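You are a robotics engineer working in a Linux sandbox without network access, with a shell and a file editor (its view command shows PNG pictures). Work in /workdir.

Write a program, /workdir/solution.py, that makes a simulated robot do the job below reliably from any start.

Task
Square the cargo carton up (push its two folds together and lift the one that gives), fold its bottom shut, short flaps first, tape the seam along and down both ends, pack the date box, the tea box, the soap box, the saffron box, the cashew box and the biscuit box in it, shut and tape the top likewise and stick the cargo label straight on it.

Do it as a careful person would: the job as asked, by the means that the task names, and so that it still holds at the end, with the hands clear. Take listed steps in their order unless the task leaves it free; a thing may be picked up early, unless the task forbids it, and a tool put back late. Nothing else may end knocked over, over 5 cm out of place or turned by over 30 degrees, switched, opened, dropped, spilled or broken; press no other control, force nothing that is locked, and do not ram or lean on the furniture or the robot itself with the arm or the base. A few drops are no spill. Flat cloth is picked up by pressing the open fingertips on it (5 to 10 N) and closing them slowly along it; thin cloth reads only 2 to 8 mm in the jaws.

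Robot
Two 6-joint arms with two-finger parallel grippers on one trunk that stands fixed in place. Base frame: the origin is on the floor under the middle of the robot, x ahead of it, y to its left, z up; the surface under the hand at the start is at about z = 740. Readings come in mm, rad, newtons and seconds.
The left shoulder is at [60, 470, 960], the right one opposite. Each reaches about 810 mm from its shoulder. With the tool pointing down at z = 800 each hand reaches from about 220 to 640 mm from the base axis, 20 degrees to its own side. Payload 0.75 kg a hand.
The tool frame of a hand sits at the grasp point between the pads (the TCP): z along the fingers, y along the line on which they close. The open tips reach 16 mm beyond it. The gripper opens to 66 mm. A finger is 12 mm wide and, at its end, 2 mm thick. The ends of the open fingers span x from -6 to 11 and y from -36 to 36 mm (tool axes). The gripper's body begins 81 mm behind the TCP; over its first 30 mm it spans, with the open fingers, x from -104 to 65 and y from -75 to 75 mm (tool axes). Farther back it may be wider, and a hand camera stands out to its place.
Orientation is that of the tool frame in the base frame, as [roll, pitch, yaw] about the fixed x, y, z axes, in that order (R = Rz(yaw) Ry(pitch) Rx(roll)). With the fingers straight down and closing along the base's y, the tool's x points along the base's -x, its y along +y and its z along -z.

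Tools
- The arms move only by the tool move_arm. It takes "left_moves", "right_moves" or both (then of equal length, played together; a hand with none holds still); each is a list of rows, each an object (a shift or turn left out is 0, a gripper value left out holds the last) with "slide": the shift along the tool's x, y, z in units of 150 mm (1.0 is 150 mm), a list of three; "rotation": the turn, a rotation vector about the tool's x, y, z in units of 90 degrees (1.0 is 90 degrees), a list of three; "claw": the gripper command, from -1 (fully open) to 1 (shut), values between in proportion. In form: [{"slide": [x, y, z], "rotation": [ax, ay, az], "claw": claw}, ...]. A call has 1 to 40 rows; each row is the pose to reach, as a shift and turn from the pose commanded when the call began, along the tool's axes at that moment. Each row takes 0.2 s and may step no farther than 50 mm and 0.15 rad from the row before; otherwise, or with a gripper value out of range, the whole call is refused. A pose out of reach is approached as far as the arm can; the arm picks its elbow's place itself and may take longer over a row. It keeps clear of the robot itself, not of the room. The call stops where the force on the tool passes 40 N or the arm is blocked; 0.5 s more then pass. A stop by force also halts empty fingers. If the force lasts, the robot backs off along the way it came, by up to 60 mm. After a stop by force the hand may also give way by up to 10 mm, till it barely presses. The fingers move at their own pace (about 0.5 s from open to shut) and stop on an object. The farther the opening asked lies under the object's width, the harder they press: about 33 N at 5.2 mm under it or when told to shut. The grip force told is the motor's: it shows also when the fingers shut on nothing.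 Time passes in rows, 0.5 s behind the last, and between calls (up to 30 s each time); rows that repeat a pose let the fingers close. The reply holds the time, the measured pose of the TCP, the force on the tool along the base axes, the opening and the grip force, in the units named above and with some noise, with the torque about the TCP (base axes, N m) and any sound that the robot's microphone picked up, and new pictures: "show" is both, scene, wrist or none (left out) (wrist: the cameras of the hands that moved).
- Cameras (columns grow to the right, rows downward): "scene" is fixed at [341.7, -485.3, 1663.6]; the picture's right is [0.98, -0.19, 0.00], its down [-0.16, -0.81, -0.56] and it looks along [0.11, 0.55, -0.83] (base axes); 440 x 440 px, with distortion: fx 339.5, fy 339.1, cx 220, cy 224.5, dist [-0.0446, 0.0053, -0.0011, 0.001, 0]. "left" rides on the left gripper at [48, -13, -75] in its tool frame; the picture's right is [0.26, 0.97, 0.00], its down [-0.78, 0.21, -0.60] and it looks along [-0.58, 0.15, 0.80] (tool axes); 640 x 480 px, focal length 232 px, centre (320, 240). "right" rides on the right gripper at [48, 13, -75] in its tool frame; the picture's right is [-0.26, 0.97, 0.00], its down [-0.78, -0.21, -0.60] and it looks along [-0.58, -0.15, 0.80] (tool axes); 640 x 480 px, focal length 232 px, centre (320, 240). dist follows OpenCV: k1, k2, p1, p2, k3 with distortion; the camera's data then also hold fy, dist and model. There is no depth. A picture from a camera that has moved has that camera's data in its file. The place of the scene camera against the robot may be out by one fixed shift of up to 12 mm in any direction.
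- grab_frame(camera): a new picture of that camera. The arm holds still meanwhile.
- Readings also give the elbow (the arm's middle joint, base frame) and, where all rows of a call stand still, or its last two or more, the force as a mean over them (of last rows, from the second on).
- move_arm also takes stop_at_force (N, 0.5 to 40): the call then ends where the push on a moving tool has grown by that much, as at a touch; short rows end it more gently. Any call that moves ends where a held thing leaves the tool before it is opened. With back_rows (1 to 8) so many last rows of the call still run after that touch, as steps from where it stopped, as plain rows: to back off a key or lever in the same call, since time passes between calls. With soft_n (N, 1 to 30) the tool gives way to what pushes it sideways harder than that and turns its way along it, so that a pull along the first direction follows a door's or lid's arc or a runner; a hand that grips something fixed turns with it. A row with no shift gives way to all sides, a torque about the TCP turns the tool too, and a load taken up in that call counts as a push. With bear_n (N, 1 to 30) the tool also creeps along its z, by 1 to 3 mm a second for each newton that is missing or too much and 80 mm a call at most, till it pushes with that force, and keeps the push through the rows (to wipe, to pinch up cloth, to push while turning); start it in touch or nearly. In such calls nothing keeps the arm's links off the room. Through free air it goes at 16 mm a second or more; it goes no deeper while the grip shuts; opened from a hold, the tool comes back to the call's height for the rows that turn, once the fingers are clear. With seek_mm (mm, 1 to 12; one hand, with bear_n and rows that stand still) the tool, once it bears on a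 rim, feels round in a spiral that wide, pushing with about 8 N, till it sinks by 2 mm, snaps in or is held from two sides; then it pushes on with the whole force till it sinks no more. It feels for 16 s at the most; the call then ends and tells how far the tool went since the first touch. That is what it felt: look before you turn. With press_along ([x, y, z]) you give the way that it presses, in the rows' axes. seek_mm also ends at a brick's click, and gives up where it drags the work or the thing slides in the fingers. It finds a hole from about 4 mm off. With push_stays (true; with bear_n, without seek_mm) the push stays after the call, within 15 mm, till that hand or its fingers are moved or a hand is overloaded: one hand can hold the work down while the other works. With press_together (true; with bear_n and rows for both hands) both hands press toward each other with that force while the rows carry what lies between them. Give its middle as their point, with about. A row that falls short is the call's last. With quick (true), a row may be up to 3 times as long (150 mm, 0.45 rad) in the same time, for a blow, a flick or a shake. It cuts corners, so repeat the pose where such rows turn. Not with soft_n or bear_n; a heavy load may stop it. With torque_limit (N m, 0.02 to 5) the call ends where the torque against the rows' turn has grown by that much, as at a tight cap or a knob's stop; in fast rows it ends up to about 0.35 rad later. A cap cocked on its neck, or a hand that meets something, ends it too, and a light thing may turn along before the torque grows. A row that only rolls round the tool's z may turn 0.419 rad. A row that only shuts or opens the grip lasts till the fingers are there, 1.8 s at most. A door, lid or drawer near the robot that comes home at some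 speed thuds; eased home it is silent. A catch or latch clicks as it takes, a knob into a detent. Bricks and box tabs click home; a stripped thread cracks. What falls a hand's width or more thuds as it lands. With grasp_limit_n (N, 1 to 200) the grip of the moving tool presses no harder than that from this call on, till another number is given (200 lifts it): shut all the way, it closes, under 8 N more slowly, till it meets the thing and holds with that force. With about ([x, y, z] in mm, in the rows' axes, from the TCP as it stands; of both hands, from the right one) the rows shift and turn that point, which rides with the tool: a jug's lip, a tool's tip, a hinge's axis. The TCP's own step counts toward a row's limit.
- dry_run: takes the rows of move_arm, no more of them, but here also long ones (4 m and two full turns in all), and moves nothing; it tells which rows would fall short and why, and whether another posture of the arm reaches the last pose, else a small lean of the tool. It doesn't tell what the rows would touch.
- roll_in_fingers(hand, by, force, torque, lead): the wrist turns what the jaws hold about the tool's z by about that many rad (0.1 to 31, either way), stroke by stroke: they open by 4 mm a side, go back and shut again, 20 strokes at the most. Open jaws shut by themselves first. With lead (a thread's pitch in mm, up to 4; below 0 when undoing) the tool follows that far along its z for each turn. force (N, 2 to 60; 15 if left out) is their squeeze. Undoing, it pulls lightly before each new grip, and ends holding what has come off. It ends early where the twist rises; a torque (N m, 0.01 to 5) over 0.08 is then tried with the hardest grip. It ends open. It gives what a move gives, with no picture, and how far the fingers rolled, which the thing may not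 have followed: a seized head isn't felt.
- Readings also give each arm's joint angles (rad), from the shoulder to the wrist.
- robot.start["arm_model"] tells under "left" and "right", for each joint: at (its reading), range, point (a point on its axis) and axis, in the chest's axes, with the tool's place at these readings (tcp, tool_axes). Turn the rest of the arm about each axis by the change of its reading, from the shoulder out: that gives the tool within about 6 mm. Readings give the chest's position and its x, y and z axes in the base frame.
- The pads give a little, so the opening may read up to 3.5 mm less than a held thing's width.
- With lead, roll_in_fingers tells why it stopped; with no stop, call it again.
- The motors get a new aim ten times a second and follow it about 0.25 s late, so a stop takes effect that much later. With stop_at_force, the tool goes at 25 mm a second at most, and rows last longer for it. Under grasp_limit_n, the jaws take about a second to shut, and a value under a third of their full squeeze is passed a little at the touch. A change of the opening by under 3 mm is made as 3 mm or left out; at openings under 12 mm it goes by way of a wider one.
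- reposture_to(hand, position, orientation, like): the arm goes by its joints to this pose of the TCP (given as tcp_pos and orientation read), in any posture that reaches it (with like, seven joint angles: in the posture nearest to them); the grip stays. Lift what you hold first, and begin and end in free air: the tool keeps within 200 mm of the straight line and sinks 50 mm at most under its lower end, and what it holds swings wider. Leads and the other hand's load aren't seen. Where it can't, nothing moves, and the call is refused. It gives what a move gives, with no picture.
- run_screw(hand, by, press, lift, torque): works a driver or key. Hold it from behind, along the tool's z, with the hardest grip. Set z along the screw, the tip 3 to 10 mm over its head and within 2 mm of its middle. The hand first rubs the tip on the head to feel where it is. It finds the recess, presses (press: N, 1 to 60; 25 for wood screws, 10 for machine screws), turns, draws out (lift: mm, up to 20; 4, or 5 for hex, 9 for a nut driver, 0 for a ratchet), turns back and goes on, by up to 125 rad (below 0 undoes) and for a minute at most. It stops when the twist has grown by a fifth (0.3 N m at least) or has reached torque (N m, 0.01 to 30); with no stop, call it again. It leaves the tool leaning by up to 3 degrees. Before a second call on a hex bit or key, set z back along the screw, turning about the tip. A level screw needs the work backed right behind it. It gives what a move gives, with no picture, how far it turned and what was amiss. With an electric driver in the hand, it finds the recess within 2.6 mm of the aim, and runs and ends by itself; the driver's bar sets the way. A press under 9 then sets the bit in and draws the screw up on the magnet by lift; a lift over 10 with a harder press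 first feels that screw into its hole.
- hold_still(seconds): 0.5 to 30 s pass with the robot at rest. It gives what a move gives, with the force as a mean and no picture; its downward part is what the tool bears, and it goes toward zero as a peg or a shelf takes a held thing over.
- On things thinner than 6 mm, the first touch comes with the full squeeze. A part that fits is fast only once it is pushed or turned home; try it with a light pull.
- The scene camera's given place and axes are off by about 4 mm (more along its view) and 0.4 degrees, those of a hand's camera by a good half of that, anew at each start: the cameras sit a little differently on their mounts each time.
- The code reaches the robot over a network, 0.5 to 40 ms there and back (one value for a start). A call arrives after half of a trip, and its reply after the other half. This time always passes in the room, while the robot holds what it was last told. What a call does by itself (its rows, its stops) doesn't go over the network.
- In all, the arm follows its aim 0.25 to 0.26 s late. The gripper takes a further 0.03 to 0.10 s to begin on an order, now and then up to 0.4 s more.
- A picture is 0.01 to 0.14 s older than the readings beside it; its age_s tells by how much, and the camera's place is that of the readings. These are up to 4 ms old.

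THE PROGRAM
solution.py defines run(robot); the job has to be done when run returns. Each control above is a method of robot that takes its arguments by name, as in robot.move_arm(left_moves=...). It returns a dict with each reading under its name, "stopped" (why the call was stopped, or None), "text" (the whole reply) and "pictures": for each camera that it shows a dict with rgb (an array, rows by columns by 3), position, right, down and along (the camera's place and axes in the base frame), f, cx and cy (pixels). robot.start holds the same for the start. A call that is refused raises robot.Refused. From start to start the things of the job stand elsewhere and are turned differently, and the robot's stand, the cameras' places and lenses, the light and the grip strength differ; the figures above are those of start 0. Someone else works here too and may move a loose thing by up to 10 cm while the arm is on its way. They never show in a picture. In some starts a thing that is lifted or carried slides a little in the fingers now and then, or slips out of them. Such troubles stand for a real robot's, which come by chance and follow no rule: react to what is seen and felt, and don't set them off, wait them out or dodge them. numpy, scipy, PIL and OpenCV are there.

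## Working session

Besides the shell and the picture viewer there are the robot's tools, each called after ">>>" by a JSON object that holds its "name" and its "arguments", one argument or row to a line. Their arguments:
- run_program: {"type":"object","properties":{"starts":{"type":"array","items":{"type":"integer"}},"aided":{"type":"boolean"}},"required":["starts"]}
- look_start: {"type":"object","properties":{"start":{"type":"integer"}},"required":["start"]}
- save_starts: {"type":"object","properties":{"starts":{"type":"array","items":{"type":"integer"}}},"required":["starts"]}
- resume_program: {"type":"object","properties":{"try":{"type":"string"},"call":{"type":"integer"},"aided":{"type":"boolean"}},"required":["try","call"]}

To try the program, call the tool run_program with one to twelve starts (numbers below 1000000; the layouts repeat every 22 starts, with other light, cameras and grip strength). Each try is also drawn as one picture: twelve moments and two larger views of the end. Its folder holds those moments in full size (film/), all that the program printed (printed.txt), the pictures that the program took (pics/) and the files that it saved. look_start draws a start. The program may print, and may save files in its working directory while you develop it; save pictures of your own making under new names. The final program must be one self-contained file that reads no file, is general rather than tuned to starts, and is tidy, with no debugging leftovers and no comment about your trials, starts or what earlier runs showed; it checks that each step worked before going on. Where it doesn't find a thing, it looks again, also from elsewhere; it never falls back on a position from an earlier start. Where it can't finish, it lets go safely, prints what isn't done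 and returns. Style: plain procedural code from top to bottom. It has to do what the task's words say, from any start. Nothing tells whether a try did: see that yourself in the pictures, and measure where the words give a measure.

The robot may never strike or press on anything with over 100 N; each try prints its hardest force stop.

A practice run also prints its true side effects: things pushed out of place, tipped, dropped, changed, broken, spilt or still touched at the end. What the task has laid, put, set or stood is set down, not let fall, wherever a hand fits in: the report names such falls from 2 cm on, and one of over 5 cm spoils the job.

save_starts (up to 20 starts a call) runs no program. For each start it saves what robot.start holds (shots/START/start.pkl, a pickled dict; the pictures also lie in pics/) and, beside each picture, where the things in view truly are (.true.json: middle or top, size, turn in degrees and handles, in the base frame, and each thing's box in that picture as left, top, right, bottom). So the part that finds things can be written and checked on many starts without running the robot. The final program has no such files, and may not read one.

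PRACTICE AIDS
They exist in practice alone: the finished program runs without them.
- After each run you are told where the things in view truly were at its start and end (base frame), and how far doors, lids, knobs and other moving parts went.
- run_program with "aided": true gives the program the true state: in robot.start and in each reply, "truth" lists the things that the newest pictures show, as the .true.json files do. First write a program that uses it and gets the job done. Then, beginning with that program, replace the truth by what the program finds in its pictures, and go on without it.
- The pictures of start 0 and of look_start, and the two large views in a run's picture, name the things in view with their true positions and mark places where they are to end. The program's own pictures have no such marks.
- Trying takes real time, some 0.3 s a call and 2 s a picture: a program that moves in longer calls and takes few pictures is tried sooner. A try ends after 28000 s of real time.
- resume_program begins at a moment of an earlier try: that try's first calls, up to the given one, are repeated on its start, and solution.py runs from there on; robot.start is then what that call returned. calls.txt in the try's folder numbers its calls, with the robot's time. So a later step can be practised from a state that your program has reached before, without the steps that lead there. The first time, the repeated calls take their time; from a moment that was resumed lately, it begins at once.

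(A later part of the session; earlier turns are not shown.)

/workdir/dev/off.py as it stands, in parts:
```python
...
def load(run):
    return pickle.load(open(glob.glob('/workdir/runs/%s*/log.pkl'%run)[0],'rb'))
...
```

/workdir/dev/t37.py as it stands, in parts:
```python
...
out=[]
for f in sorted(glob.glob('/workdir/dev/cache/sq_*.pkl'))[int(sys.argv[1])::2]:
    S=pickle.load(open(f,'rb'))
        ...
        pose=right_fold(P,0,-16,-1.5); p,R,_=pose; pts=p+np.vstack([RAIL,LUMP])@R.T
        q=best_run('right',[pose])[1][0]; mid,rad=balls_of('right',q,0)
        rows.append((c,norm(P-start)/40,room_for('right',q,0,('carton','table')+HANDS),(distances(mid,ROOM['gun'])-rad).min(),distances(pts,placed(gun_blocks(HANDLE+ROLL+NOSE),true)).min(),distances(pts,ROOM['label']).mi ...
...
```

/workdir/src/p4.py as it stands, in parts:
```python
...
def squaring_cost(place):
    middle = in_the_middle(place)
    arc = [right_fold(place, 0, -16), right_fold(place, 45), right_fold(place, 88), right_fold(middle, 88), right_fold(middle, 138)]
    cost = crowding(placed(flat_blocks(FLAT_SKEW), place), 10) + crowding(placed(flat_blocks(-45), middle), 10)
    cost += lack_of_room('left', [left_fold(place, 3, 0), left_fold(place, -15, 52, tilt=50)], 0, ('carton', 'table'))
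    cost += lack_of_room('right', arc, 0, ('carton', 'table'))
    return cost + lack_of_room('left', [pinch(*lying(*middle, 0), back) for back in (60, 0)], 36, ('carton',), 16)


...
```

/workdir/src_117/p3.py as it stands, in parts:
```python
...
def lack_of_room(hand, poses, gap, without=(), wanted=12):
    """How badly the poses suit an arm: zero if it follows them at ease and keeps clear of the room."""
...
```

```bash
cd /workdir; cat src/p1.py
```

```text
"""Sets up, packs, tapes and labels the cargo carton.

Lengths are in mm, angles in degrees, forces in N, all in the base frame unless said otherwise.
A pose is (point, axes, push): where the tool is to be and the force that it is to exert there.
A block is (middle, axes, half sizes); every thing is modelled as a list of blocks.
The carton's frame has x along the seam and z towards the flaps that are being worked on.
Its sides are numbered 0 (end at +x), 1 (long, at +y), 2 (end at -x) and 3 (long, at -y).
"""
import math

import cv2
import numpy as np
from scipy.optimize import least_squares
from scipy.spatial.transform import Rotation

HANDS = ('left', 'right')
TABLE = 740.0
UP = np.array([0.0, 0.0, 1.0])
NO_PUSH = np.zeros(3)

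LINK = {}      # the robot and its last reply
ARM = {}       # for each hand: what it was told, where it is meant to be, what it carries
CAL = {'left': np.zeros(12), 'right': np.zeros(12), 'scene': np.zeros(6)}  # joint and camera offsets
CAST = {'left': (0, 0), 'right': (0, 0), 'scene': (0, 0)}                  # colour cast of each camera
ROOM = {}      # the blocks that the arms keep clear of, by name
PLACE = {}     # x, y and heading of the loose things
LIE = {}       # for a thing that does not lie flat, the number of the way that it lies
CARTON = {}    # middle, axes, skew and flap angles of the carton
GUN = {}       # roller and axes of the tape gun in the right tool's frame


# ---------------------------------------------------------------- geometry

def sin(angle):
    return math.sin(math.radians(angle))


def cos(angle):
    return math.cos(math.radians(angle))


def atan2(y, x):
    return math.degrees(math.atan2(y, x))


def wrap(angle, period=360):
    return (angle + period / 2) % period - period / 2


def norm(v):
    return float(np.linalg.norm(v))


def unit(v):
    return np.asarray(v, float) / norm(v)


def rx(a):
    return np.array([[1, 0, 0], [0, cos(a), -sin(a)], [0, sin(a), cos(a)]])


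def ry(a):
    return np.array([[cos(a), 0, sin(a)], [0, 1, 0], [-sin(a), 0, cos(a)]])


def rz(a):
    return np.array([[cos(a), -sin(a), 0], [sin(a), cos(a), 0], [0, 0, 1]])


def turn(vector):
    return Rotation.from_rotvec(np.radians(vector)).as_matrix()


def turn_of(axes):
    return np.degrees(Rotation.from_matrix(axes).as_rotvec())


def heading(axes):
    return atan2(axes[1, 0], axes[0, 0])


def frame(z, x):
    """Axes with this z, and with x as near to the given one as can be."""
    z = unit(z)
    x = unit(x - z * np.dot(x, z))
    return np.column_stack([x, np.cross(z, x), z])


def tilted(azimuth, tilt, roll=0.0):
    """A tool that points down and by tilt towards the azimuth."""
    return rz(azimuth) @ ry(180 - tilt) @ rz(roll)


def at(point, axes, spot=(0, 0, 0), push=NO_PUSH):
    """The pose that puts a spot of the tool on a point."""
    return np.asarray(point, float) - axes @ np.asarray(spot, float), axes, np.asarray(push, float)


def moved(pose, shift):
    return pose[0] + shift, pose[1], NO_PUSH


def between(a, b, share):
    axes = a[1] @ turn(turn_of(a[1].T @ b[1]) * share)
    return a[0] + (b[0] - a[0]) * share, axes, a[2] + (b[2] - a[2]) * share


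def steps_between(a, b, step, swing):
    return max(1, math.ceil(max(norm(b[0] - a[0]) / step, norm(turn_of(a[1].T @ b[1])) / swing, norm(b[2] - a[2]) / 2)))


def block(middle, axes, half):
    return np.asarray(middle, float), axes, np.asarray(half, float)


def placed(blocks, place):
    """Blocks given round a point of the table, put at (x, y, heading)."""
    axes = rz(place[2])
    return [(axes @ c + [place[0], place[1], TABLE], axes @ R, half) for c, R, half in blocks]


def distances(points, blocks):
    """How far each point is from the nearest block; below zero inside."""
    c, R, half = (np.array(x) for x in zip(*blocks))
    d = np.abs(np.einsum('nbi,bij->nbj', points[:, None] - c, R)) - half
    return (np.linalg.norm(np.maximum(d, 0), axis=2) + np.minimum(d.max(2), 0)).min(1)


def need(condition, trouble):
    if not condition:
        raise RuntimeError(trouble)


def cheapest(places, near, cost, scale):
    """The place for which its cost and its distance from near, counted in scales, are least together."""
    best = (np.inf, near)
    for place in sorted(places, key=lambda place: norm(place - near)):
        if norm(place - near) / scale < best[0]:
            best = min(best, (cost(place) + norm(place - near) / scale, place), key=lambda x: x[0])
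    return best[1]


# ---------------------------------------------------------------- the arms' kinematics

MIRROR = {'left': -1.0, 'right': 1.0}
SHOULDER = {'left': np.array([60.0, 470, 960]), 'right': np.array([60.0, -470, 960])}
UPPER_ARM, FOREARM, HAND = np.array([59.55, 0, 300]), 300.0, 199.7
EASY_REACH = 593.0   # from shoulder to wrist
TIP = (2, 0, 16)
LIMITS = np.array([[-174, 174], [-103, 69], [12, 177], [-174, 174], [-104, 125], [-174, 174]])
JOINT_COST = np.array([1.5, 1.5, 1.2, 0.5, 0.7, 0.3])


def chain(hand, q):
    """Elbow, wrist, tool point and tool axes."""
    s = MIRROR[hand]
    elbow = SHOULDER[hand] + rz(s * q[0]) @ ry(q[1]) @ UPPER_ARM
    fore = rz(s * q[0]) @ ry(q[1] + q[2])
    wrist = elbow + fore[:, 2] * FOREARM
    axes = fore @ rz(s * q[3]) @ ry(q[4]) @ rz(s * q[5])
    return elbow, wrist, wrist + axes[:, 2] * HAND, axes


def forward(hand, q):
    return chain(hand, q)[2:] + (NO_PUSH,)


def eased(hand, pose):
    """The pose, leaned a little about the hand's working point if the arm would have to stretch for it."""
    pivot, wrist = pose[0] + pose[1] @ ARM[hand]['pivot'], pose[0] - pose[1][:, 2] * HAND
    excess = norm(wrist - SHOULDER[hand]) - EASY_REACH
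    if excess <= 0:
        return pose
    axis = np.cross(unit(wrist - SHOULDER[hand]), wrist - pivot)
    change = turn(unit(axis) * min(math.degrees(0.88 * excess / norm(axis)), 10))
    return pivot + change @ (pose[0] - pivot), change @ pose[1], pose[2]


def postures(hand, pose):
    """All joint angles that reach a pose."""
    s, upper, pose = MIRROR[hand], norm(UPPER_ARM), eased(hand, pose)
    w = pose[0] - pose[1][:, 2] * HAND - SHOULDER[hand]
    c = (w @ w - upper ** 2 - FOREARM ** 2) / (2 * upper * FOREARM)
    if abs(c) > 1:
        return []
    bend, crank = math.degrees(math.acos(c)), atan2(UPPER_ARM[0], UPPER_ARM[2])
    q0 = s * atan2(w[1], w[0])
    q1 = atan2(math.hypot(w[0], w[1]), w[2]) - atan2(FOREARM * sin(bend), upper + FOREARM * c) - crank
    q2 = bend + crank
    M = (rz(s * q0) @ ry(q1 + q2)).T @ pose[1]
    both = [np.array([q0, q1, q2, s * atan2(f * M[1, 2], f * M[0, 2]), f * atan2(math.hypot(M[0, 2], M[1, 2]), M[2, 2]),
                      s * atan2(f * M[2, 1], -f * M[2, 0])]) for f in (1, -1)]
    return [q for q in both if np.all(q >= LIMITS[:, 0]) and np.all(q <= LIMITS[:, 1])]


def follow(hand, q, poses):
    """The joint angles along the poses, going on from q; None if the arm cannot follow."""
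    run = []
    for pose in poses:
        options = [pose[3]] if len(pose) > 3 else postures(hand, pose)
        options = [o for o in options if np.abs(o - q).max() < 80]
        if not options:
            return None
        q = min(options, key=lambda o: np.abs(o - q).sum())
        run.append(q)
    return np.array(run)


def strain(run):
    """How far a run of joint angles gets into the straight wrist, the straight elbow or the joints' ends."""
    near_end = np.maximum(LIMITS[:, 0] + 10 - run, run - LIMITS[:, 1] + 10).max()
    return max(0, near_end) + max(0, 16 - np.abs(run[:, 4]).min()) + max(0, 28 - run[:, 2].min())


def best_run(hand, poses):
    """Cost and joint angles of the easiest way to follow the poses."""
    best = (np.inf, None)
    for q in postures(hand, poses[0]):
        run = follow(hand, q, poses)
        if run is not None:
            now = ARM[hand]['q']
            cost = np.abs(q - now) @ JOINT_COST / 60 + (q[4] * now[4] < 0) + 2 * strain(run)
            best = min(best, (cost, run), key=lambda x: x[0])
    return best


def jacobian(hand, q):
    s = MIRROR[hand]
    elbow, wrist, point, axes = chain(hand, q)
    waist = rz(s * q[0])
    fore = waist @ ry(q[1] + q[2])
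    ways = [s * UP, waist[:, 1], waist[:, 1], s * fore[:, 2], (fore @ rz(s * q[3]))[:, 1], s * axes[:, 2]]
    pivots = [SHOULDER[hand], SHOULDER[hand], elbow, wrist, wrist, wrist]
    return np.column_stack([np.r_[np.cross(a, point - o) / 1000, a] for a, o in zip(ways, pivots)])


def corrected(hand, q, point, axes, offsets):
    """Where something on the hand truly is, given where the motors put it and the joints' offsets."""
    read, true = forward(hand, q), forward(hand, q + offsets[:6])
    change = true[1] @ read[1].T
    return true[0] + change @ (point - read[0]), change @ axes


# ---------------------------------------------------------------- moving the soft arms

STIFFNESS = np.radians([90, 250, 220, 70, 70, 30])          # N m per degree
SAG = np.array([0, 0.117, 0.127, 0.57, 0.32, 0.3])          # degrees per N m of the arm's own weight
RUB = np.array([0.28, 0.12, 0.13, 0.11, 0.145, 0.28])       # degrees lost to friction
RUB_LOADED = np.array([0.03, 0.062, 0.068, 0.14, 0.05, 0])  # more of that per N m


def joints(hand):
    return np.degrees(np.delete(np.array(LINK['reply'][hand + '_joint angles'], float), 2))


def read_pose(hand):
    reply = LINK['reply']
    return at(reply[hand + '_tcp_pos'], Rotation.from_euler('xyz', reply[hand + '_orientation']).as_matrix())


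def pose_of(hand):
    return at(*corrected(hand, joints(hand), *read_pose(hand)[:2], CAL[hand]))


def aim_of(hand):
    return ARM[hand]['aim']


def missed(hand):
    return norm(pose_of(hand)[0] - aim_of(hand)[0])


def gap_of(hand):
    return LINK['reply'][hand + '_finger_gap']


def own_weight(hand, q, J):
    elbow, wrist, point, axes = chain(hand, q)
    torque = np.zeros(6)
    for where, mass, n in ((elbow, 0.92, 2), (wrist, 0.84, 3), (wrist + axes @ [-7, 0, 100], 0.9, 6)):
        weight = -9.81 * mass * UP
        torque[:n] += (J.T @ np.r_[weight, np.cross((where - point) / 1000, weight)])[:n]
    return torque


def resync(hand):
    """Go on from where the hand is, and tell the commanded pose from the load on its motors."""
    q, reply = joints(hand), LINK['reply']
    J = jacobian(hand, q)
    give = SAG * own_weight(hand, q, J) + J.T @ np.r_[reply[hand + '_wrist_force'], reply[hand + '_moment']] / STIFFNESS
    ARM[hand].update(sent=at(*corrected(hand, q, *read_pose(hand)[:2], -give)), aim=pose_of(hand), q=q + CAL[hand][:6], asked=q - give,
                     way=np.zeros(6), lost=True, anchored=False)


def motor_pose(hand, q, pose):
    """The command that gets the tool to a pose in spite of offsets, sag, load and friction."""
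    arm, J = ARM[hand], jacobian(hand, q)
    lift = arm['weight'] * UP
    effort = J.T @ np.r_[pose[2] + lift, np.cross(pose[1] @ arm['lever'] / 1000, lift)]
    weight = own_weight(hand, q, J)
    asked = q - CAL[hand][:6] + effort / STIFFNESS - SAG * weight
    arm.update(way=np.clip(arm['way'] + (asked - arm['asked']) / 0.17, -1, 1), asked=asked, q=q, aim=pose[:3])
    return forward(hand, asked + arm['way'] * (RUB + RUB_LOADED * np.abs(weight - 0.7 * effort)))


def anchor(hand):
    """After a move through free air, put the miss down to the commanded pose."""
    arm = ARM[hand]
    if arm['anchored']:
        return
    gain = 1.0 if arm['lost'] else 0.65
    read, meant = read_pose(hand), forward(hand, arm['q'] - CAL[hand][:6])
    arm.update(sent=at(arm['sent'][0] + gain * (read[0] - meant[0]), turn(gain * turn_of(read[1] @ meant[1].T)) @ arm['sent'][1]),
               asked=arm['asked'] + gain * (joints(hand) + CAL[hand][:6] - arm['q']), lost=False, anchored=True)


def row_for(hand, pose, gap):
    point, axes = ARM[hand]['sent'][:2]
    row = {'slide': list(axes.T @ (pose[0] - point) / 150), 'rotation': list(turn_of(axes.T @ pose[1]) / 90)}
    if gap is not None:
        row['claw'] = float(np.clip(1 - gap / 33, -1, 1))
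    return row


def play(paths, gaps=None, free=False, **options):
    """Send the hands along equally long lists of poses. Returns False if the robot cut the move short."""
    count = len(next(iter(paths.values())))
    gaps = {hand: gap if isinstance(gap, list) else [gap] * count for hand, gap in {**dict.fromkeys(paths), **(gaps or {})}.items()}
    runs = {hand: follow(hand, ARM[hand]['q'], path) for hand, path in paths.items()}
    need(all(run is not None for run in runs.values()), 'a pose is out of reach')
    rows, last = [], {hand: ARM[hand]['sent'] for hand in paths}
    for i in range(count):
        goal = {hand: motor_pose(hand, runs[hand][i], paths[hand][i]) for hand in paths}
        n = max(steps_between(last[hand], goal[hand], 49, 8.4) for hand in paths)
        rows += [(i, {hand: between(last[hand], goal[hand], (k + 1) / n) for hand in paths}) for k in range(n)]
        last = goal
    for first in range(0, len(rows), 40):
        part = rows[first:first + 40]
        moves = {hand + '_moves': [row_for(hand, row[hand], gaps[hand][i]) for i, row in part] for hand in paths}
        reply = LINK['reply'] = LINK['robot'].move_arm(**moves, **options)
        for hand in paths:
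            ARM[hand].update(sent=part[-1][1][hand], anchored=False)
        if reply['stopped'] or 'out of reach' in reply['text']:
            for hand in HANDS:
                if hand in paths:
                    resync(hand)
                elif reply['stopped']:
                    ARM[hand]['sent'] = read_pose(hand)
            if 'left the tool' not in (reply['stopped'] or '') or any(len(ARM[hand]['held']) for hand in paths):
                return False
            i = part[int(reply['stopped'].split('row ')[1].split()[0]) - 1][0]
            return play({hand: paths[hand][i:] for hand in paths}, {hand: gaps[hand][i:] for hand in paths}, free, **options)
    if free:
        for hand in paths:
            anchor(hand)
    return True


def glide_both(stations, gaps=None, step=12, free=False, **options):
    """Move in straight lines; the hands pass each station, a dict of poses, together."""
    now = {hand: aim_of(hand) for hand in stations[0]}
    paths = {hand: [] for hand in now}
    for station in stations:
        n = max(steps_between(now[hand], station[hand], step, 5.7) for hand in now)
        for hand in now:
            paths[hand] += [between(now[hand], station[hand], (k + 1) / n) for k in range(n)]
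        now = station
    return play(paths, gaps, free, **options)


def glide(hand, *poses, gap=None, step=12, free=False, **options):
    return glide_both([{hand: pose} for pose in poses], {hand: gap}, step, free, **options)


def feel_to(hand, pose, force, free=False):
    """Glide to a pose, but stop at a touch of this force. Tells whether the hand has about got there."""
    return glide(hand, pose, step=8, free=free, stop_at_force=force) or norm(pose_of(hand)[0] - pose[0]) < 8


def grip(hand, gap, **options):
    return play({hand: [aim_of(hand)] * 4}, {hand: gap}, **options)


def wait(seconds):
    LINK['reply'] = LINK['robot'].hold_still(seconds=seconds)


def settle(*hands):
    """Trim out what is left of the miss of hands that are in free air."""
    for _ in range(2):
        off = [hand for hand in hands if norm(pose_of(hand)[0] - aim_of(hand)[0]) > 2
               or norm(turn_of(pose_of(hand)[1].T @ aim_of(hand)[1])) > 0.6]
        if not off:
            return
        for hand in off:
            anchor(hand)
        play({hand: [aim_of(hand)] for hand in off}, free=True)


def carry(hand, balls=(), weight=0.0, lever=(0, 0, 0), pivot=TIP):
    """Note what a hand holds: balls (x, y, z, radius) round it, its weight and its working point, in the tool's frame."""
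    ARM[hand].update(held=np.array(balls, float).reshape(-1, 4), weight=weight, lever=np.array(lever, float), pivot=pivot)


# ---------------------------------------------------------------- routes clear of the room

GRIPPER = [(0, y, -95, 23) for y in (-58, -29, 0, 29, 58)] + [(-68, 0, -102, 26), (-95, 0, -108, 28), (0, 0, -130, 34),
                                                              (0, 0, -165, 34), (0, 0, -200, 36)]
FINGER = [(2, 1, 11, 6), (2, 3, -4, 9), (1, 5, -22, 13), (8, 9, -44, 14), (-7, 9, -44, 14), (13, 12, -66, 16), (-13, 12, -66, 16)]
BEAM = [block((-15, 0, 808), np.eye(3), (200, 700, 25))] + [block(SHOULDER[hand] - 70 * UP, np.eye(3), (60, 60, 70)) for hand in HANDS]


def balls_of(hand, q, gap):
    """Middles and radii of balls that cover the forearm, the hand and what it holds."""
    elbow, wrist, point, axes = chain(hand, q)
    fingers = [(x, s * (gap / 2 + y), z, r) for s in (-1, 1) for x, y, z, r in FINGER]
    tool = np.vstack([GRIPPER, (52, 13 * MIRROR[hand], -84, 21), fingers, ARM[hand]['held']])
    forearm = elbow + np.outer(np.linspace(0, 0.88, 8), wrist - elbow)
    return np.vstack([point + tool[:, :3] @ axes.T, forearm]), np.r_[tool[:, 3], np.full(8, 38.0)]


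def room_for(hand, q, gap, without=()):
    """The least distance from the arm to the room, its own stand and (unless left out) the other arm."""
    middles, radii = balls_of(hand, q, gap)
    blocks = BEAM + [b for name, thing in ROOM.items() if name not in without for b in thing]
    least = (distances(middles, blocks) - radii).min()
    other = HANDS[hand == 'left']
    if other not in without:
        others, sizes = balls_of(other, ARM[other]['q'], gap_of(other))
        least = min(least, (np.linalg.norm(middles[:, None] - others, axis=2) - radii[:, None] - sizes).min() - 10)
    return least


def joint_line(hand, q0, q1):
    """Poses along a straight line in the joints; the wrist is turned before or after it passes straight."""
    stops = [q0, q1]
    b0, b1 = q0[4] - CAL[hand][4], q1[4] - CAL[hand][4]
    if b0 * b1 < 0:
        a, b = (q0 + (q1 - q0) * np.clip((b0 - np.sign(b0) * e) / (b0 - b1), 0, 1) for e in (10, -10))
        before, after = max(abs(b0) - 10, 1e-6), max(abs(b1) - 10, 1e-6)
        a[[3, 5]] = b[[3, 5]] = (q0 + (q1 - q0) * before / (before + after))[[3, 5]]
        straight, e = (a + b) / 2, np.sign(b0) * 3.5 * np.eye(6)[4]
        straight[4] = CAL[hand][4]
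        stops = [q0, a, straight + e, straight - e, b, q1]
    path = []
    for a, b in zip(stops, stops[1:]):
        poses = [forward(hand, q) for q in np.linspace(a, b, 7)]
        length = max(max(norm(v[0] - u[0]) / 32, norm(turn_of(u[1].T @ v[1])) / 6.3) for u, v in zip(poses, poses[1:]))
        n = max(1, math.ceil(max(6 * length, np.abs(b - a).max() / 11)))
        path += [forward(hand, q) + (q,) for q in np.linspace(a, b, n + 1)[1:]]
    return path


def route(hand, goal, gap):
    """A short path to the joint angles that keeps 30 mm from everything, or as much as its ends allow."""
    start, dice = ARM[hand]['q'], np.random.default_rng(0)
    ends = [(q, room_for(hand, q, gap) - 3) for q in (start, goal)]
    best = (np.inf, None, 0)
    for attempt in range(400):
        spread = min(0.15 + attempt / 150, 1.0)
        shares = ((0.5,), (0.15, 0.85), (0.1,), (0.9,))[attempt % 4] if attempt else ()
        vias = [start + (goal - start) * f + spread * dice.normal([0, -23, 0, 0, 0, 0], [23, 17, 23, 34, 29, 29]) for f in shares]
        if vias and strain(np.array(vias)) > 0:
            continue
        stops = [start] + vias + [goal]
        path = [pose for a, b in zip(stops, stops[1:]) for pose in joint_line(hand, a, b)]
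        short = 0
        for pose in path:
            wanted = min([30] + [room + 0.9 * np.abs(pose[3] - q) @ JOINT_COST for q, room in ends])
            short = max(short, wanted - room_for(hand, pose[3], gap))
            if 10 * short + len(path) >= best[0]:
                break
        else:
            best = (10 * short + len(path), path, short)
        if best[2] == 0 and (attempt == 0 or attempt > 30):
            break
    need(best[2] < 28, 'the %s arm has no free way' % hand)
    return best[1]


def travel(hand, *poses, gap=None):
    """Go through free air to the first pose, in a posture from which the others can be followed."""
    run = best_run(hand, poses)[1]
    need(run is not None, 'a pose is out of the %s arm\'s reach' % hand)
    for _ in range(3):
        if play({hand: route(hand, run[0], max(gap or 0, gap_of(hand)))}, {hand: gap}, free=True):
            return True
        if 'left the tool' in (LINK['reply']['stopped'] or ''):
            return False
    need(norm(pose_of(hand)[0] - poses[0][0]) < 25, 'the %s arm is held up' % hand)
    return True


def draw_back(hand):
    """Lift a hand off whatever it touches, as far as the arm can follow."""
    resync(hand)
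    path = [moved(aim_of(hand), share * (70 * UP - 20 * aim_of(hand)[1][:, 2])) for share in np.linspace(0, 1, 7)[1:]]
    while path and follow(hand, ARM[hand]['q'], path) is None:
        path.pop()
    if path:
        play({hand: path})


def park(hand):
    travel(hand, at((300, -430 * MIRROR[hand], 1030), tilted(0, 0)))
```

```bash
cd /workdir; cat dev/t36.py; cat dev/harness.py; nproc
```

```text
import sys; exec(open('/workdir/dev/lib.py').read())
RAIL=np.array([(x,y,z) for x in (-20,-10,0,10,20) for y in (-77,-60,60,77) for z in (-81,-95,-110)],float)
LUMP=np.array([(x,y,z) for x in (-115,-85,-50) for y in (-22,22) for z in (-85,-130)]+[(x,y,z) for x in (38,65) for y in (0,26) for z in (-68,-100)],float)
out=[]
for f in sorted(glob.glob('/workdir/runs/1*/log.pkl')):
    S=None;T={};P=None
    for e in entries(f):
        if e.get('snap')=='square': S=e
        elif 'snap' not in e and 'table_under' in e['tag']: P=e['place']['carton']; break
    if S is None or P is None: continue
    for k,v in S['state'].items(): globals()[k].clear(); globals()[k].update(v)
    LINK['reply']=S['reply']; t=S['H']['truth'].get('red tape gun')
    if not t: continue
    true=np.r_[(np.array(t['handles'][0])+rz(t['yaw'])@HUB-S['H']['gauge'])[:2],t['yaw']]
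    p,R,_=right_fold(P,0,-16,-1.5); pts=p+np.vstack([RAIL,LUMP])@R.T
    real=distances(pts,placed(gun_blocks(HANDLE+ROLL+NOSE),true)).min(); feeder=distances(pts,ROOM['label']).min()
    q=best_run('right',[(p,R,NO_PUSH)])[1][0]; mid,rad=balls_of('right',q,0); model=(distances(mid,ROOM['gun'])-rad).min()
    out.append((f.split('/')[-2],real,model,feeder,*(PLACE['gun']-true),*P,*true[:2])); pickle.dump(S,open('/workdir/dev/cache/sq_%s.pkl'%out[-1][0],'wb'))
A=np.array([o[1:] for o in out]); print(len(A),'gun err mean',A[:,3:6].mean(0),'sd',A[:,3:6].std(0),'feeder min',np.percentile(A[:,2],[0,10,50]))
for o in sorted(out,key=lambda o:o[1])[:14]: print(o[0],np.array(o[1:]))
print([np.array(o[1:]) for o in out if o[0]=='119_start207'])


# ================================================================ DEV HARNESS
import pickle, sys, time, glob, traceback, copy
np.set_printoptions(precision=1, suppress=True, linewidth=220)
H = {'n': 0, 'stage': '', 'truth': {}, 'fresh': {}, 'gauge': np.zeros(3), 'clock': 0}
STD = ('mean force', 'stops so far', 'stopped in row', 'tcp_pos', 'orientation', 'wrist_force', 'moment', 'finger_gap', 'finger_force', 'joint angles', 'elbow', 'joints allow', 'chest', 'clock')
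STATE = ('ARM', 'CAL', 'CAST', 'ROOM', 'PLACE', 'LIE', 'CARTON', 'GUN')
SKIP = ('feel_to', 'play', 'glide', 'glide_both', 'grip', 'call', 'where', '<listcomp>', '<lambda>', 'run', '<module>', 'wait', 'shoot', 'say', 'wrapped', 'record', 'roll')
def where():
    st = [f for f in traceback.extract_stack()[:-1] if f.filename == traceback.extract_stack()[-1].filename and f.name not in SKIP]
    return '/'.join(f.name for f in st[-3:]) + (':%d' % st[-1].lineno if st else '')
def say(*a):
    with open('out.txt', 'a') as f: print('%d' % H['n'], *a, file=f)
def dump(e):
    with open('log.pkl', 'ab') as f: pickle.dump(e, f)
def record(name, r, k):
    for t in r.get('truth', []): H['truth'][t['name']] = t; H['fresh'][t['name']] = H['n']
    e = {x: v for x, v in r.items() if x != 'pictures'}
    e['cams'] = {c: dict(p, rgb=cv2.imencode('.png', p['rgb'], [cv2.IMWRITE_PNG_COMPRESSION, 1])[1]) for c, p in r.get('pictures', {}).items()}
    e.update(n=H['n'], call=name, tag=where(), stage=H['stage'], cal=dict(CAL), aim={h: ARM[h].get('aim') for h in ARM}, held={h: ARM[h].get('held') for h in ARM}, carton=copy.deepcopy(CARTON), gun=copy.deepcopy(GUN), place=copy.deepcopy(PLACE), moved=[h for h in HANDS if h + '_moves' in k])
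    if 'clock' not in e:
        e.update({x: v for x, v in LINK['reply'].items() if x.startswith(('left_', 'right_', 'clock'))})
    H['clock'] = e['clock']; dump(e)
    extra = [l for l in r.get('text', '').split('\n') if l and not any(s in l for s in STD)] if name != 'grab_frame' and name != 'start' else []
    if extra and not all('rip' in x for x in extra) or r.get('stopped'): say('!!', e['tag'], r.get('stopped'), ' | '.join(extra)[:230])
class Proxy:
    def __init__(s, robot): s.robot = robot; s.start = robot.start; s.Refused = robot.Refused
    def __getattr__(s, name):
        def call(**k):
            if name == 'move_arm' and 'show' not in k:
                w = where()
                for key, cams in SHOW.items():
                    if key in w or key == H['stage']: k['show'] = cams
            try: r = getattr(s.robot, name)(**k)
            except s.Refused as e:
                say('REFUSED', where(), e); raise
            H['n'] += 1; record(name, r, k); return r
        return call
_need = need
def need(condition, trouble):
    if not condition: say('NEED', where(), trouble)
    _need(condition, trouble)
def snapshot(name):
    dump({'snap': name, 'n': H['n'], 'state': copy.deepcopy({k: globals()[k] for k in STATE}), 'H': copy.deepcopy(H), 'reply': {k: v for k, v in LINK['reply'].items() if k != 'pictures'}})
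def entries(path):
    with open(path, 'rb') as f:
        while True:
            try: yield pickle.load(f)
            except EOFError: return
def staged(name, step):
    def wrapped():
        H['stage'] = name; say('==', name, '%.0f s' % H['clock']); snapshot(name); t = time.process_time()
        if name == STOP: raise KeyboardInterrupt
        try: step()
        except RuntimeError: raise
        except Exception: say(traceback.format_exc()[-700:]); raise
    return wrapped
_run = run
def run(robot):
    STEPS[:] = list(zip('survey square stand shut1 tape1 flip pack slide shut2 tape2 label home'.split(), [s for _, s in STEPS]))
    robot = Proxy(robot); LINK['reply'] = robot.start
    if RESUME:
        e = [e for e in entries(glob.glob('/workdir/runs/%s*/log.pkl' % RESUME[0])[0]) if e.get('snap') == RESUME[1]][-1]
        for k in STATE: globals()[k].update(e['state'].get(k, {}))
        real = robot.start; H.update(e["H"]); H["real"] = real; robot.start = e["reply"]; del STEPS[:[n for n, _ in STEPS].index(RESUME[1])]
    else:
        record('start', robot.start, {})
        for k in EXP:
            if norm(np.array(pickle.load(open('/workdir/shots/%d/start.pkl' % k, 'rb'))['right_tcp_pos']) - robot.start['right_tcp_pos']) < 1.5: EXP[k]()
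    STEPS[:] = [(n, staged(n, s)) for n, s in STEPS]
    try: _run(robot)
    except KeyboardInterrupt: pass
    say('== end %.0f s, cpu %.0f' % (H['clock'], time.process_time())); snapshot('end')
2
```

```bash
cd /workdir; sed -i "s/q=best_run('right',\[pose\])\[1\]\[0\]; mid,rad=balls_of('right',q,0)/q=best_run('right',[pose])[1]\n        if q is None: continue\n        q=q[0]; mid,rad=balls_of('right',q,0)/" dev/t37.py; sed -i "s/\[int(sys.argv\[1\])::2\]/[int(sys.argv[1])::2]/" dev/t37.py; ls dev/cache/sq_*.pkl | wc -l; time (timeout 400 python dev/t37.py 0 & timeout 400 python dev/t37.py 1; wait); grep -n "def lack_of_room" -A14 src/p3.py; grep -n "def crowding" -A10 src/p3.py
```

```text
76
195:def lack_of_room(hand, poses, gap, without=(), wanted=12):
196-    """How badly the poses suit an arm: zero if it follows them at ease and keeps clear of the room."""
197-    run = best_run(hand, poses)[1]
198-    if run is None:
199-        return 1000.0
200-    stretch = max(norm(turn_of(pose[1].T @ eased(hand, pose)[1])) for pose in poses)
201-    return strain(run) + 2 * stretch + sum(max(0, wanted - room_for(hand, q, gap, without + HANDS)) for q in run)
202-
203-
204-def crowding(blocks, wanted=15, own='carton'):
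205-    """By how much the blocks of a thing come too near to the other things."""
206-    others = BEAM + [b for name, thing in ROOM.items() if name not in (own, 'table') for b in thing]
207-    return max(0, wanted - min(distances(points_of(a, (-1, 1), 3), b).min() for a, b in ((blocks, others), (others, blocks))))
208-
209-
204:def crowding(blocks, wanted=15, own='carton'):
205-    """By how much the blocks of a thing come too near to the other things."""
206-    others = BEAM + [b for name, thing in ROOM.items() if name not in (own, 'table') for b in thing]
207-    return max(0, wanted - min(distances(points_of(a, (-1, 1), 3), b).min() for a, b in ((blocks, others), (others, blocks))))
208-
209-
real	0m51.490s
user	1m41.098s
sys	0m0.172s
```

```bash
cd /workdir; cat > dev/t38.py <<'E'
import pickle, numpy as np
np.set_printoptions(precision=1, suppress=True, linewidth=200)
D=pickle.load(open('/tmp/sq0.pkl','rb'))+pickle.load(open('/tmp/sq1.pkl','rb'))
def pick(R,extra):
    c=R[:,0]+R[:,1]+extra(R)
    i=int(np.argmin(c))
    if R[0,1]==0 and c[0]<c.min()+3: i=0
    return R[i]
for name,extra in (('old',lambda R:0),('room16',lambda R:np.maximum(0,16-R[:,2])),('room20',lambda R:np.maximum(0,20-R[:,2])),('room20/2',lambda R:np.maximum(0,20-R[:,2])/2),('gun20',lambda R:np.maximum(0,20-R[:,3])),('gun25',lambda R:np.maximum(0,25-R[:,3])),('gun25/2',lambda R:np.maximum(0,25-R[:,3])/2)):
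    P=np.array([pick(R,extra) for n,R in D if len(R)])
    print(name,'cost',np.percentile(P[:,0],[50,90,100]),'moved',(P[:,1]>0).mean().round(2),'dist',np.percentile(P[:,1]*40,[50,90,100]),'gun',np.percentile(P[:,4],[0,3,6,10,25]),'feeder',np.percentile(P[:,5],[0,3,6,10,25]))
for n,R in D:
    a=pick(R,lambda R:0); b=pick(R,lambda R:np.maximum(0,20-R[:,2]))
    if min(a[4],a[5],b[4],b[5])<8: print(n,a,b)
E
python dev/t38.py
```

```text
old cost [ 2.2  8.  12.8] moved 0.93 dist [ 67.5 132.2 173.3] gun [-0.6  0.1  9.8 14.2 16.3] feeder [ 0.5  1.3  9.   9.7 12.9]
room16 cost [ 2.2  8.2 16.3] moved 0.95 dist [ 71.  133.  173.3] gun [11.4 14.4 15.4 16.  17.5] feeder [ 8.8  9.5  9.9 12.  16.8]
room20 cost [ 2.2  8.9 18. ] moved 1.0 dist [ 70.5 134.2 173.3] gun [11.4 15.4 16.  16.7 20.2] feeder [ 8.8  9.5  9.9 12.6 20. ]
room20/2 cost [ 2.2  8.2 16.3] moved 0.96 dist [ 71.  134.2 173.3] gun [ 8.1 13.5 15.4 15.8 18.8] feeder [ 8.8  9.5  9.9 12.  16.8]
gun20 cost [ 2.2  8.  17.2] moved 0.93 dist [ 67.4 133.  173.3] gun [14.1 15.5 16.  16.7 19.6] feeder [ 0.5  1.3  8.8  9.6 13.4]
gun25 cost [ 2.2  9.7 18. ] moved 0.93 dist [ 67.4 133.  173.3] gun [16.3 16.7 17.  18.3 24.6] feeder [ 0.5  0.5  1.7  9.  13.2]
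gun25/2 cost [ 2.2  8.6 17.2] moved 0.93 dist [ 67.4 133.  173.3] gun [13.3 15.4 15.8 16.6 20.2] feeder [ 0.5  0.6  5.6  9.3 13.2]
111_start189 [  7.8   1.3   2.9  41.7  36.8   0.5 520.  130.    0. ] [ 11.5   1.1  20.9  79.8  74.8  24.  500.  170.    0. ]
111_start191 [  7.5   2.8   3.4   3.4  -0.6  55.8 480.  130.    0. ] [  7.6   2.8  17.3  17.3  16.5  57.  480.  150.    0. ]
104_start145 [  6.1   1.3   4.7  42.   35.3   2.4 520.  130.    0. ] [  8.2   1.8  19.9  26.9  20.3  22.4 540.  130.    0. ]
106_start57 [  6.9   1.3   3.8  40.7  34.5   1.  520.  130.    0. ] [  8.2   1.8  18.6  24.8  19.7  20.9 540.  130.    0. ]
108_start167 [  7.6   1.3   3.1  42.4  36.5   0.5 520.  130.    0. ] [  8.2   1.8  17.6  26.5  21.6  19.7 540.  130.    0. ]
111_start192 [  1.    2.3  10.1  10.1   2.2  24.8 480.   90.    0. ] [  0.    3.3  13.   37.   34.1   8.8 520.  110.  -12. ]
119_start103 [  6.3   2.8   4.6   4.6  -0.6  56.5 480.  130.    0. ] [  6.6   2.8  19.2  19.2  16.7  57.5 480.  150.    0. ]
120_start103 [  6.3   2.8   4.6   4.6  -0.6  56.5 480.  130.    0. ] [  6.6   2.8  19.2  19.2  16.7  57.5 480.  150.    0. ]
```

```bash
cd /workdir; python - <<'E'
s=open('src/p4.py').read()
s=s.replace("    cost += lack_of_room('right', arc, 0, ('carton', 'table'))\n","    cost += lack_of_room('right', arc, 0, ('carton', 'table')) + lack_of_room('right', arc[:1], 0, ('carton', 'table'), 18)\n")
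open('src/p4.py','w').write(s)
E
grep -n "fold_gives\|attempt\|table_under" dev/probes.py; cat dev/x4.py; dev/b.sh "STOP='stand'" dev/x4.py
```

```text
63:_fg = fold_gives
64:def fold_gives(place):
67:_tu = table_under
68:def table_under(hand, pose):
72:    say('attempt', higher); return _ot(higher)
_sq = square
def square():
    global HIGHER
    k = int(LINK['robot'].start['right_tcp_pos'][0] * 10 + LINK['robot'].start['left_tcp_pos'][2] * 10) % 2
    HIGHER = ((6, 4, 2, 0, 0, -2), (-7, -5, -3, -1, 0, 0))[k]
    _sq()
STEPS[1] = (STEPS[1][0], square)
```

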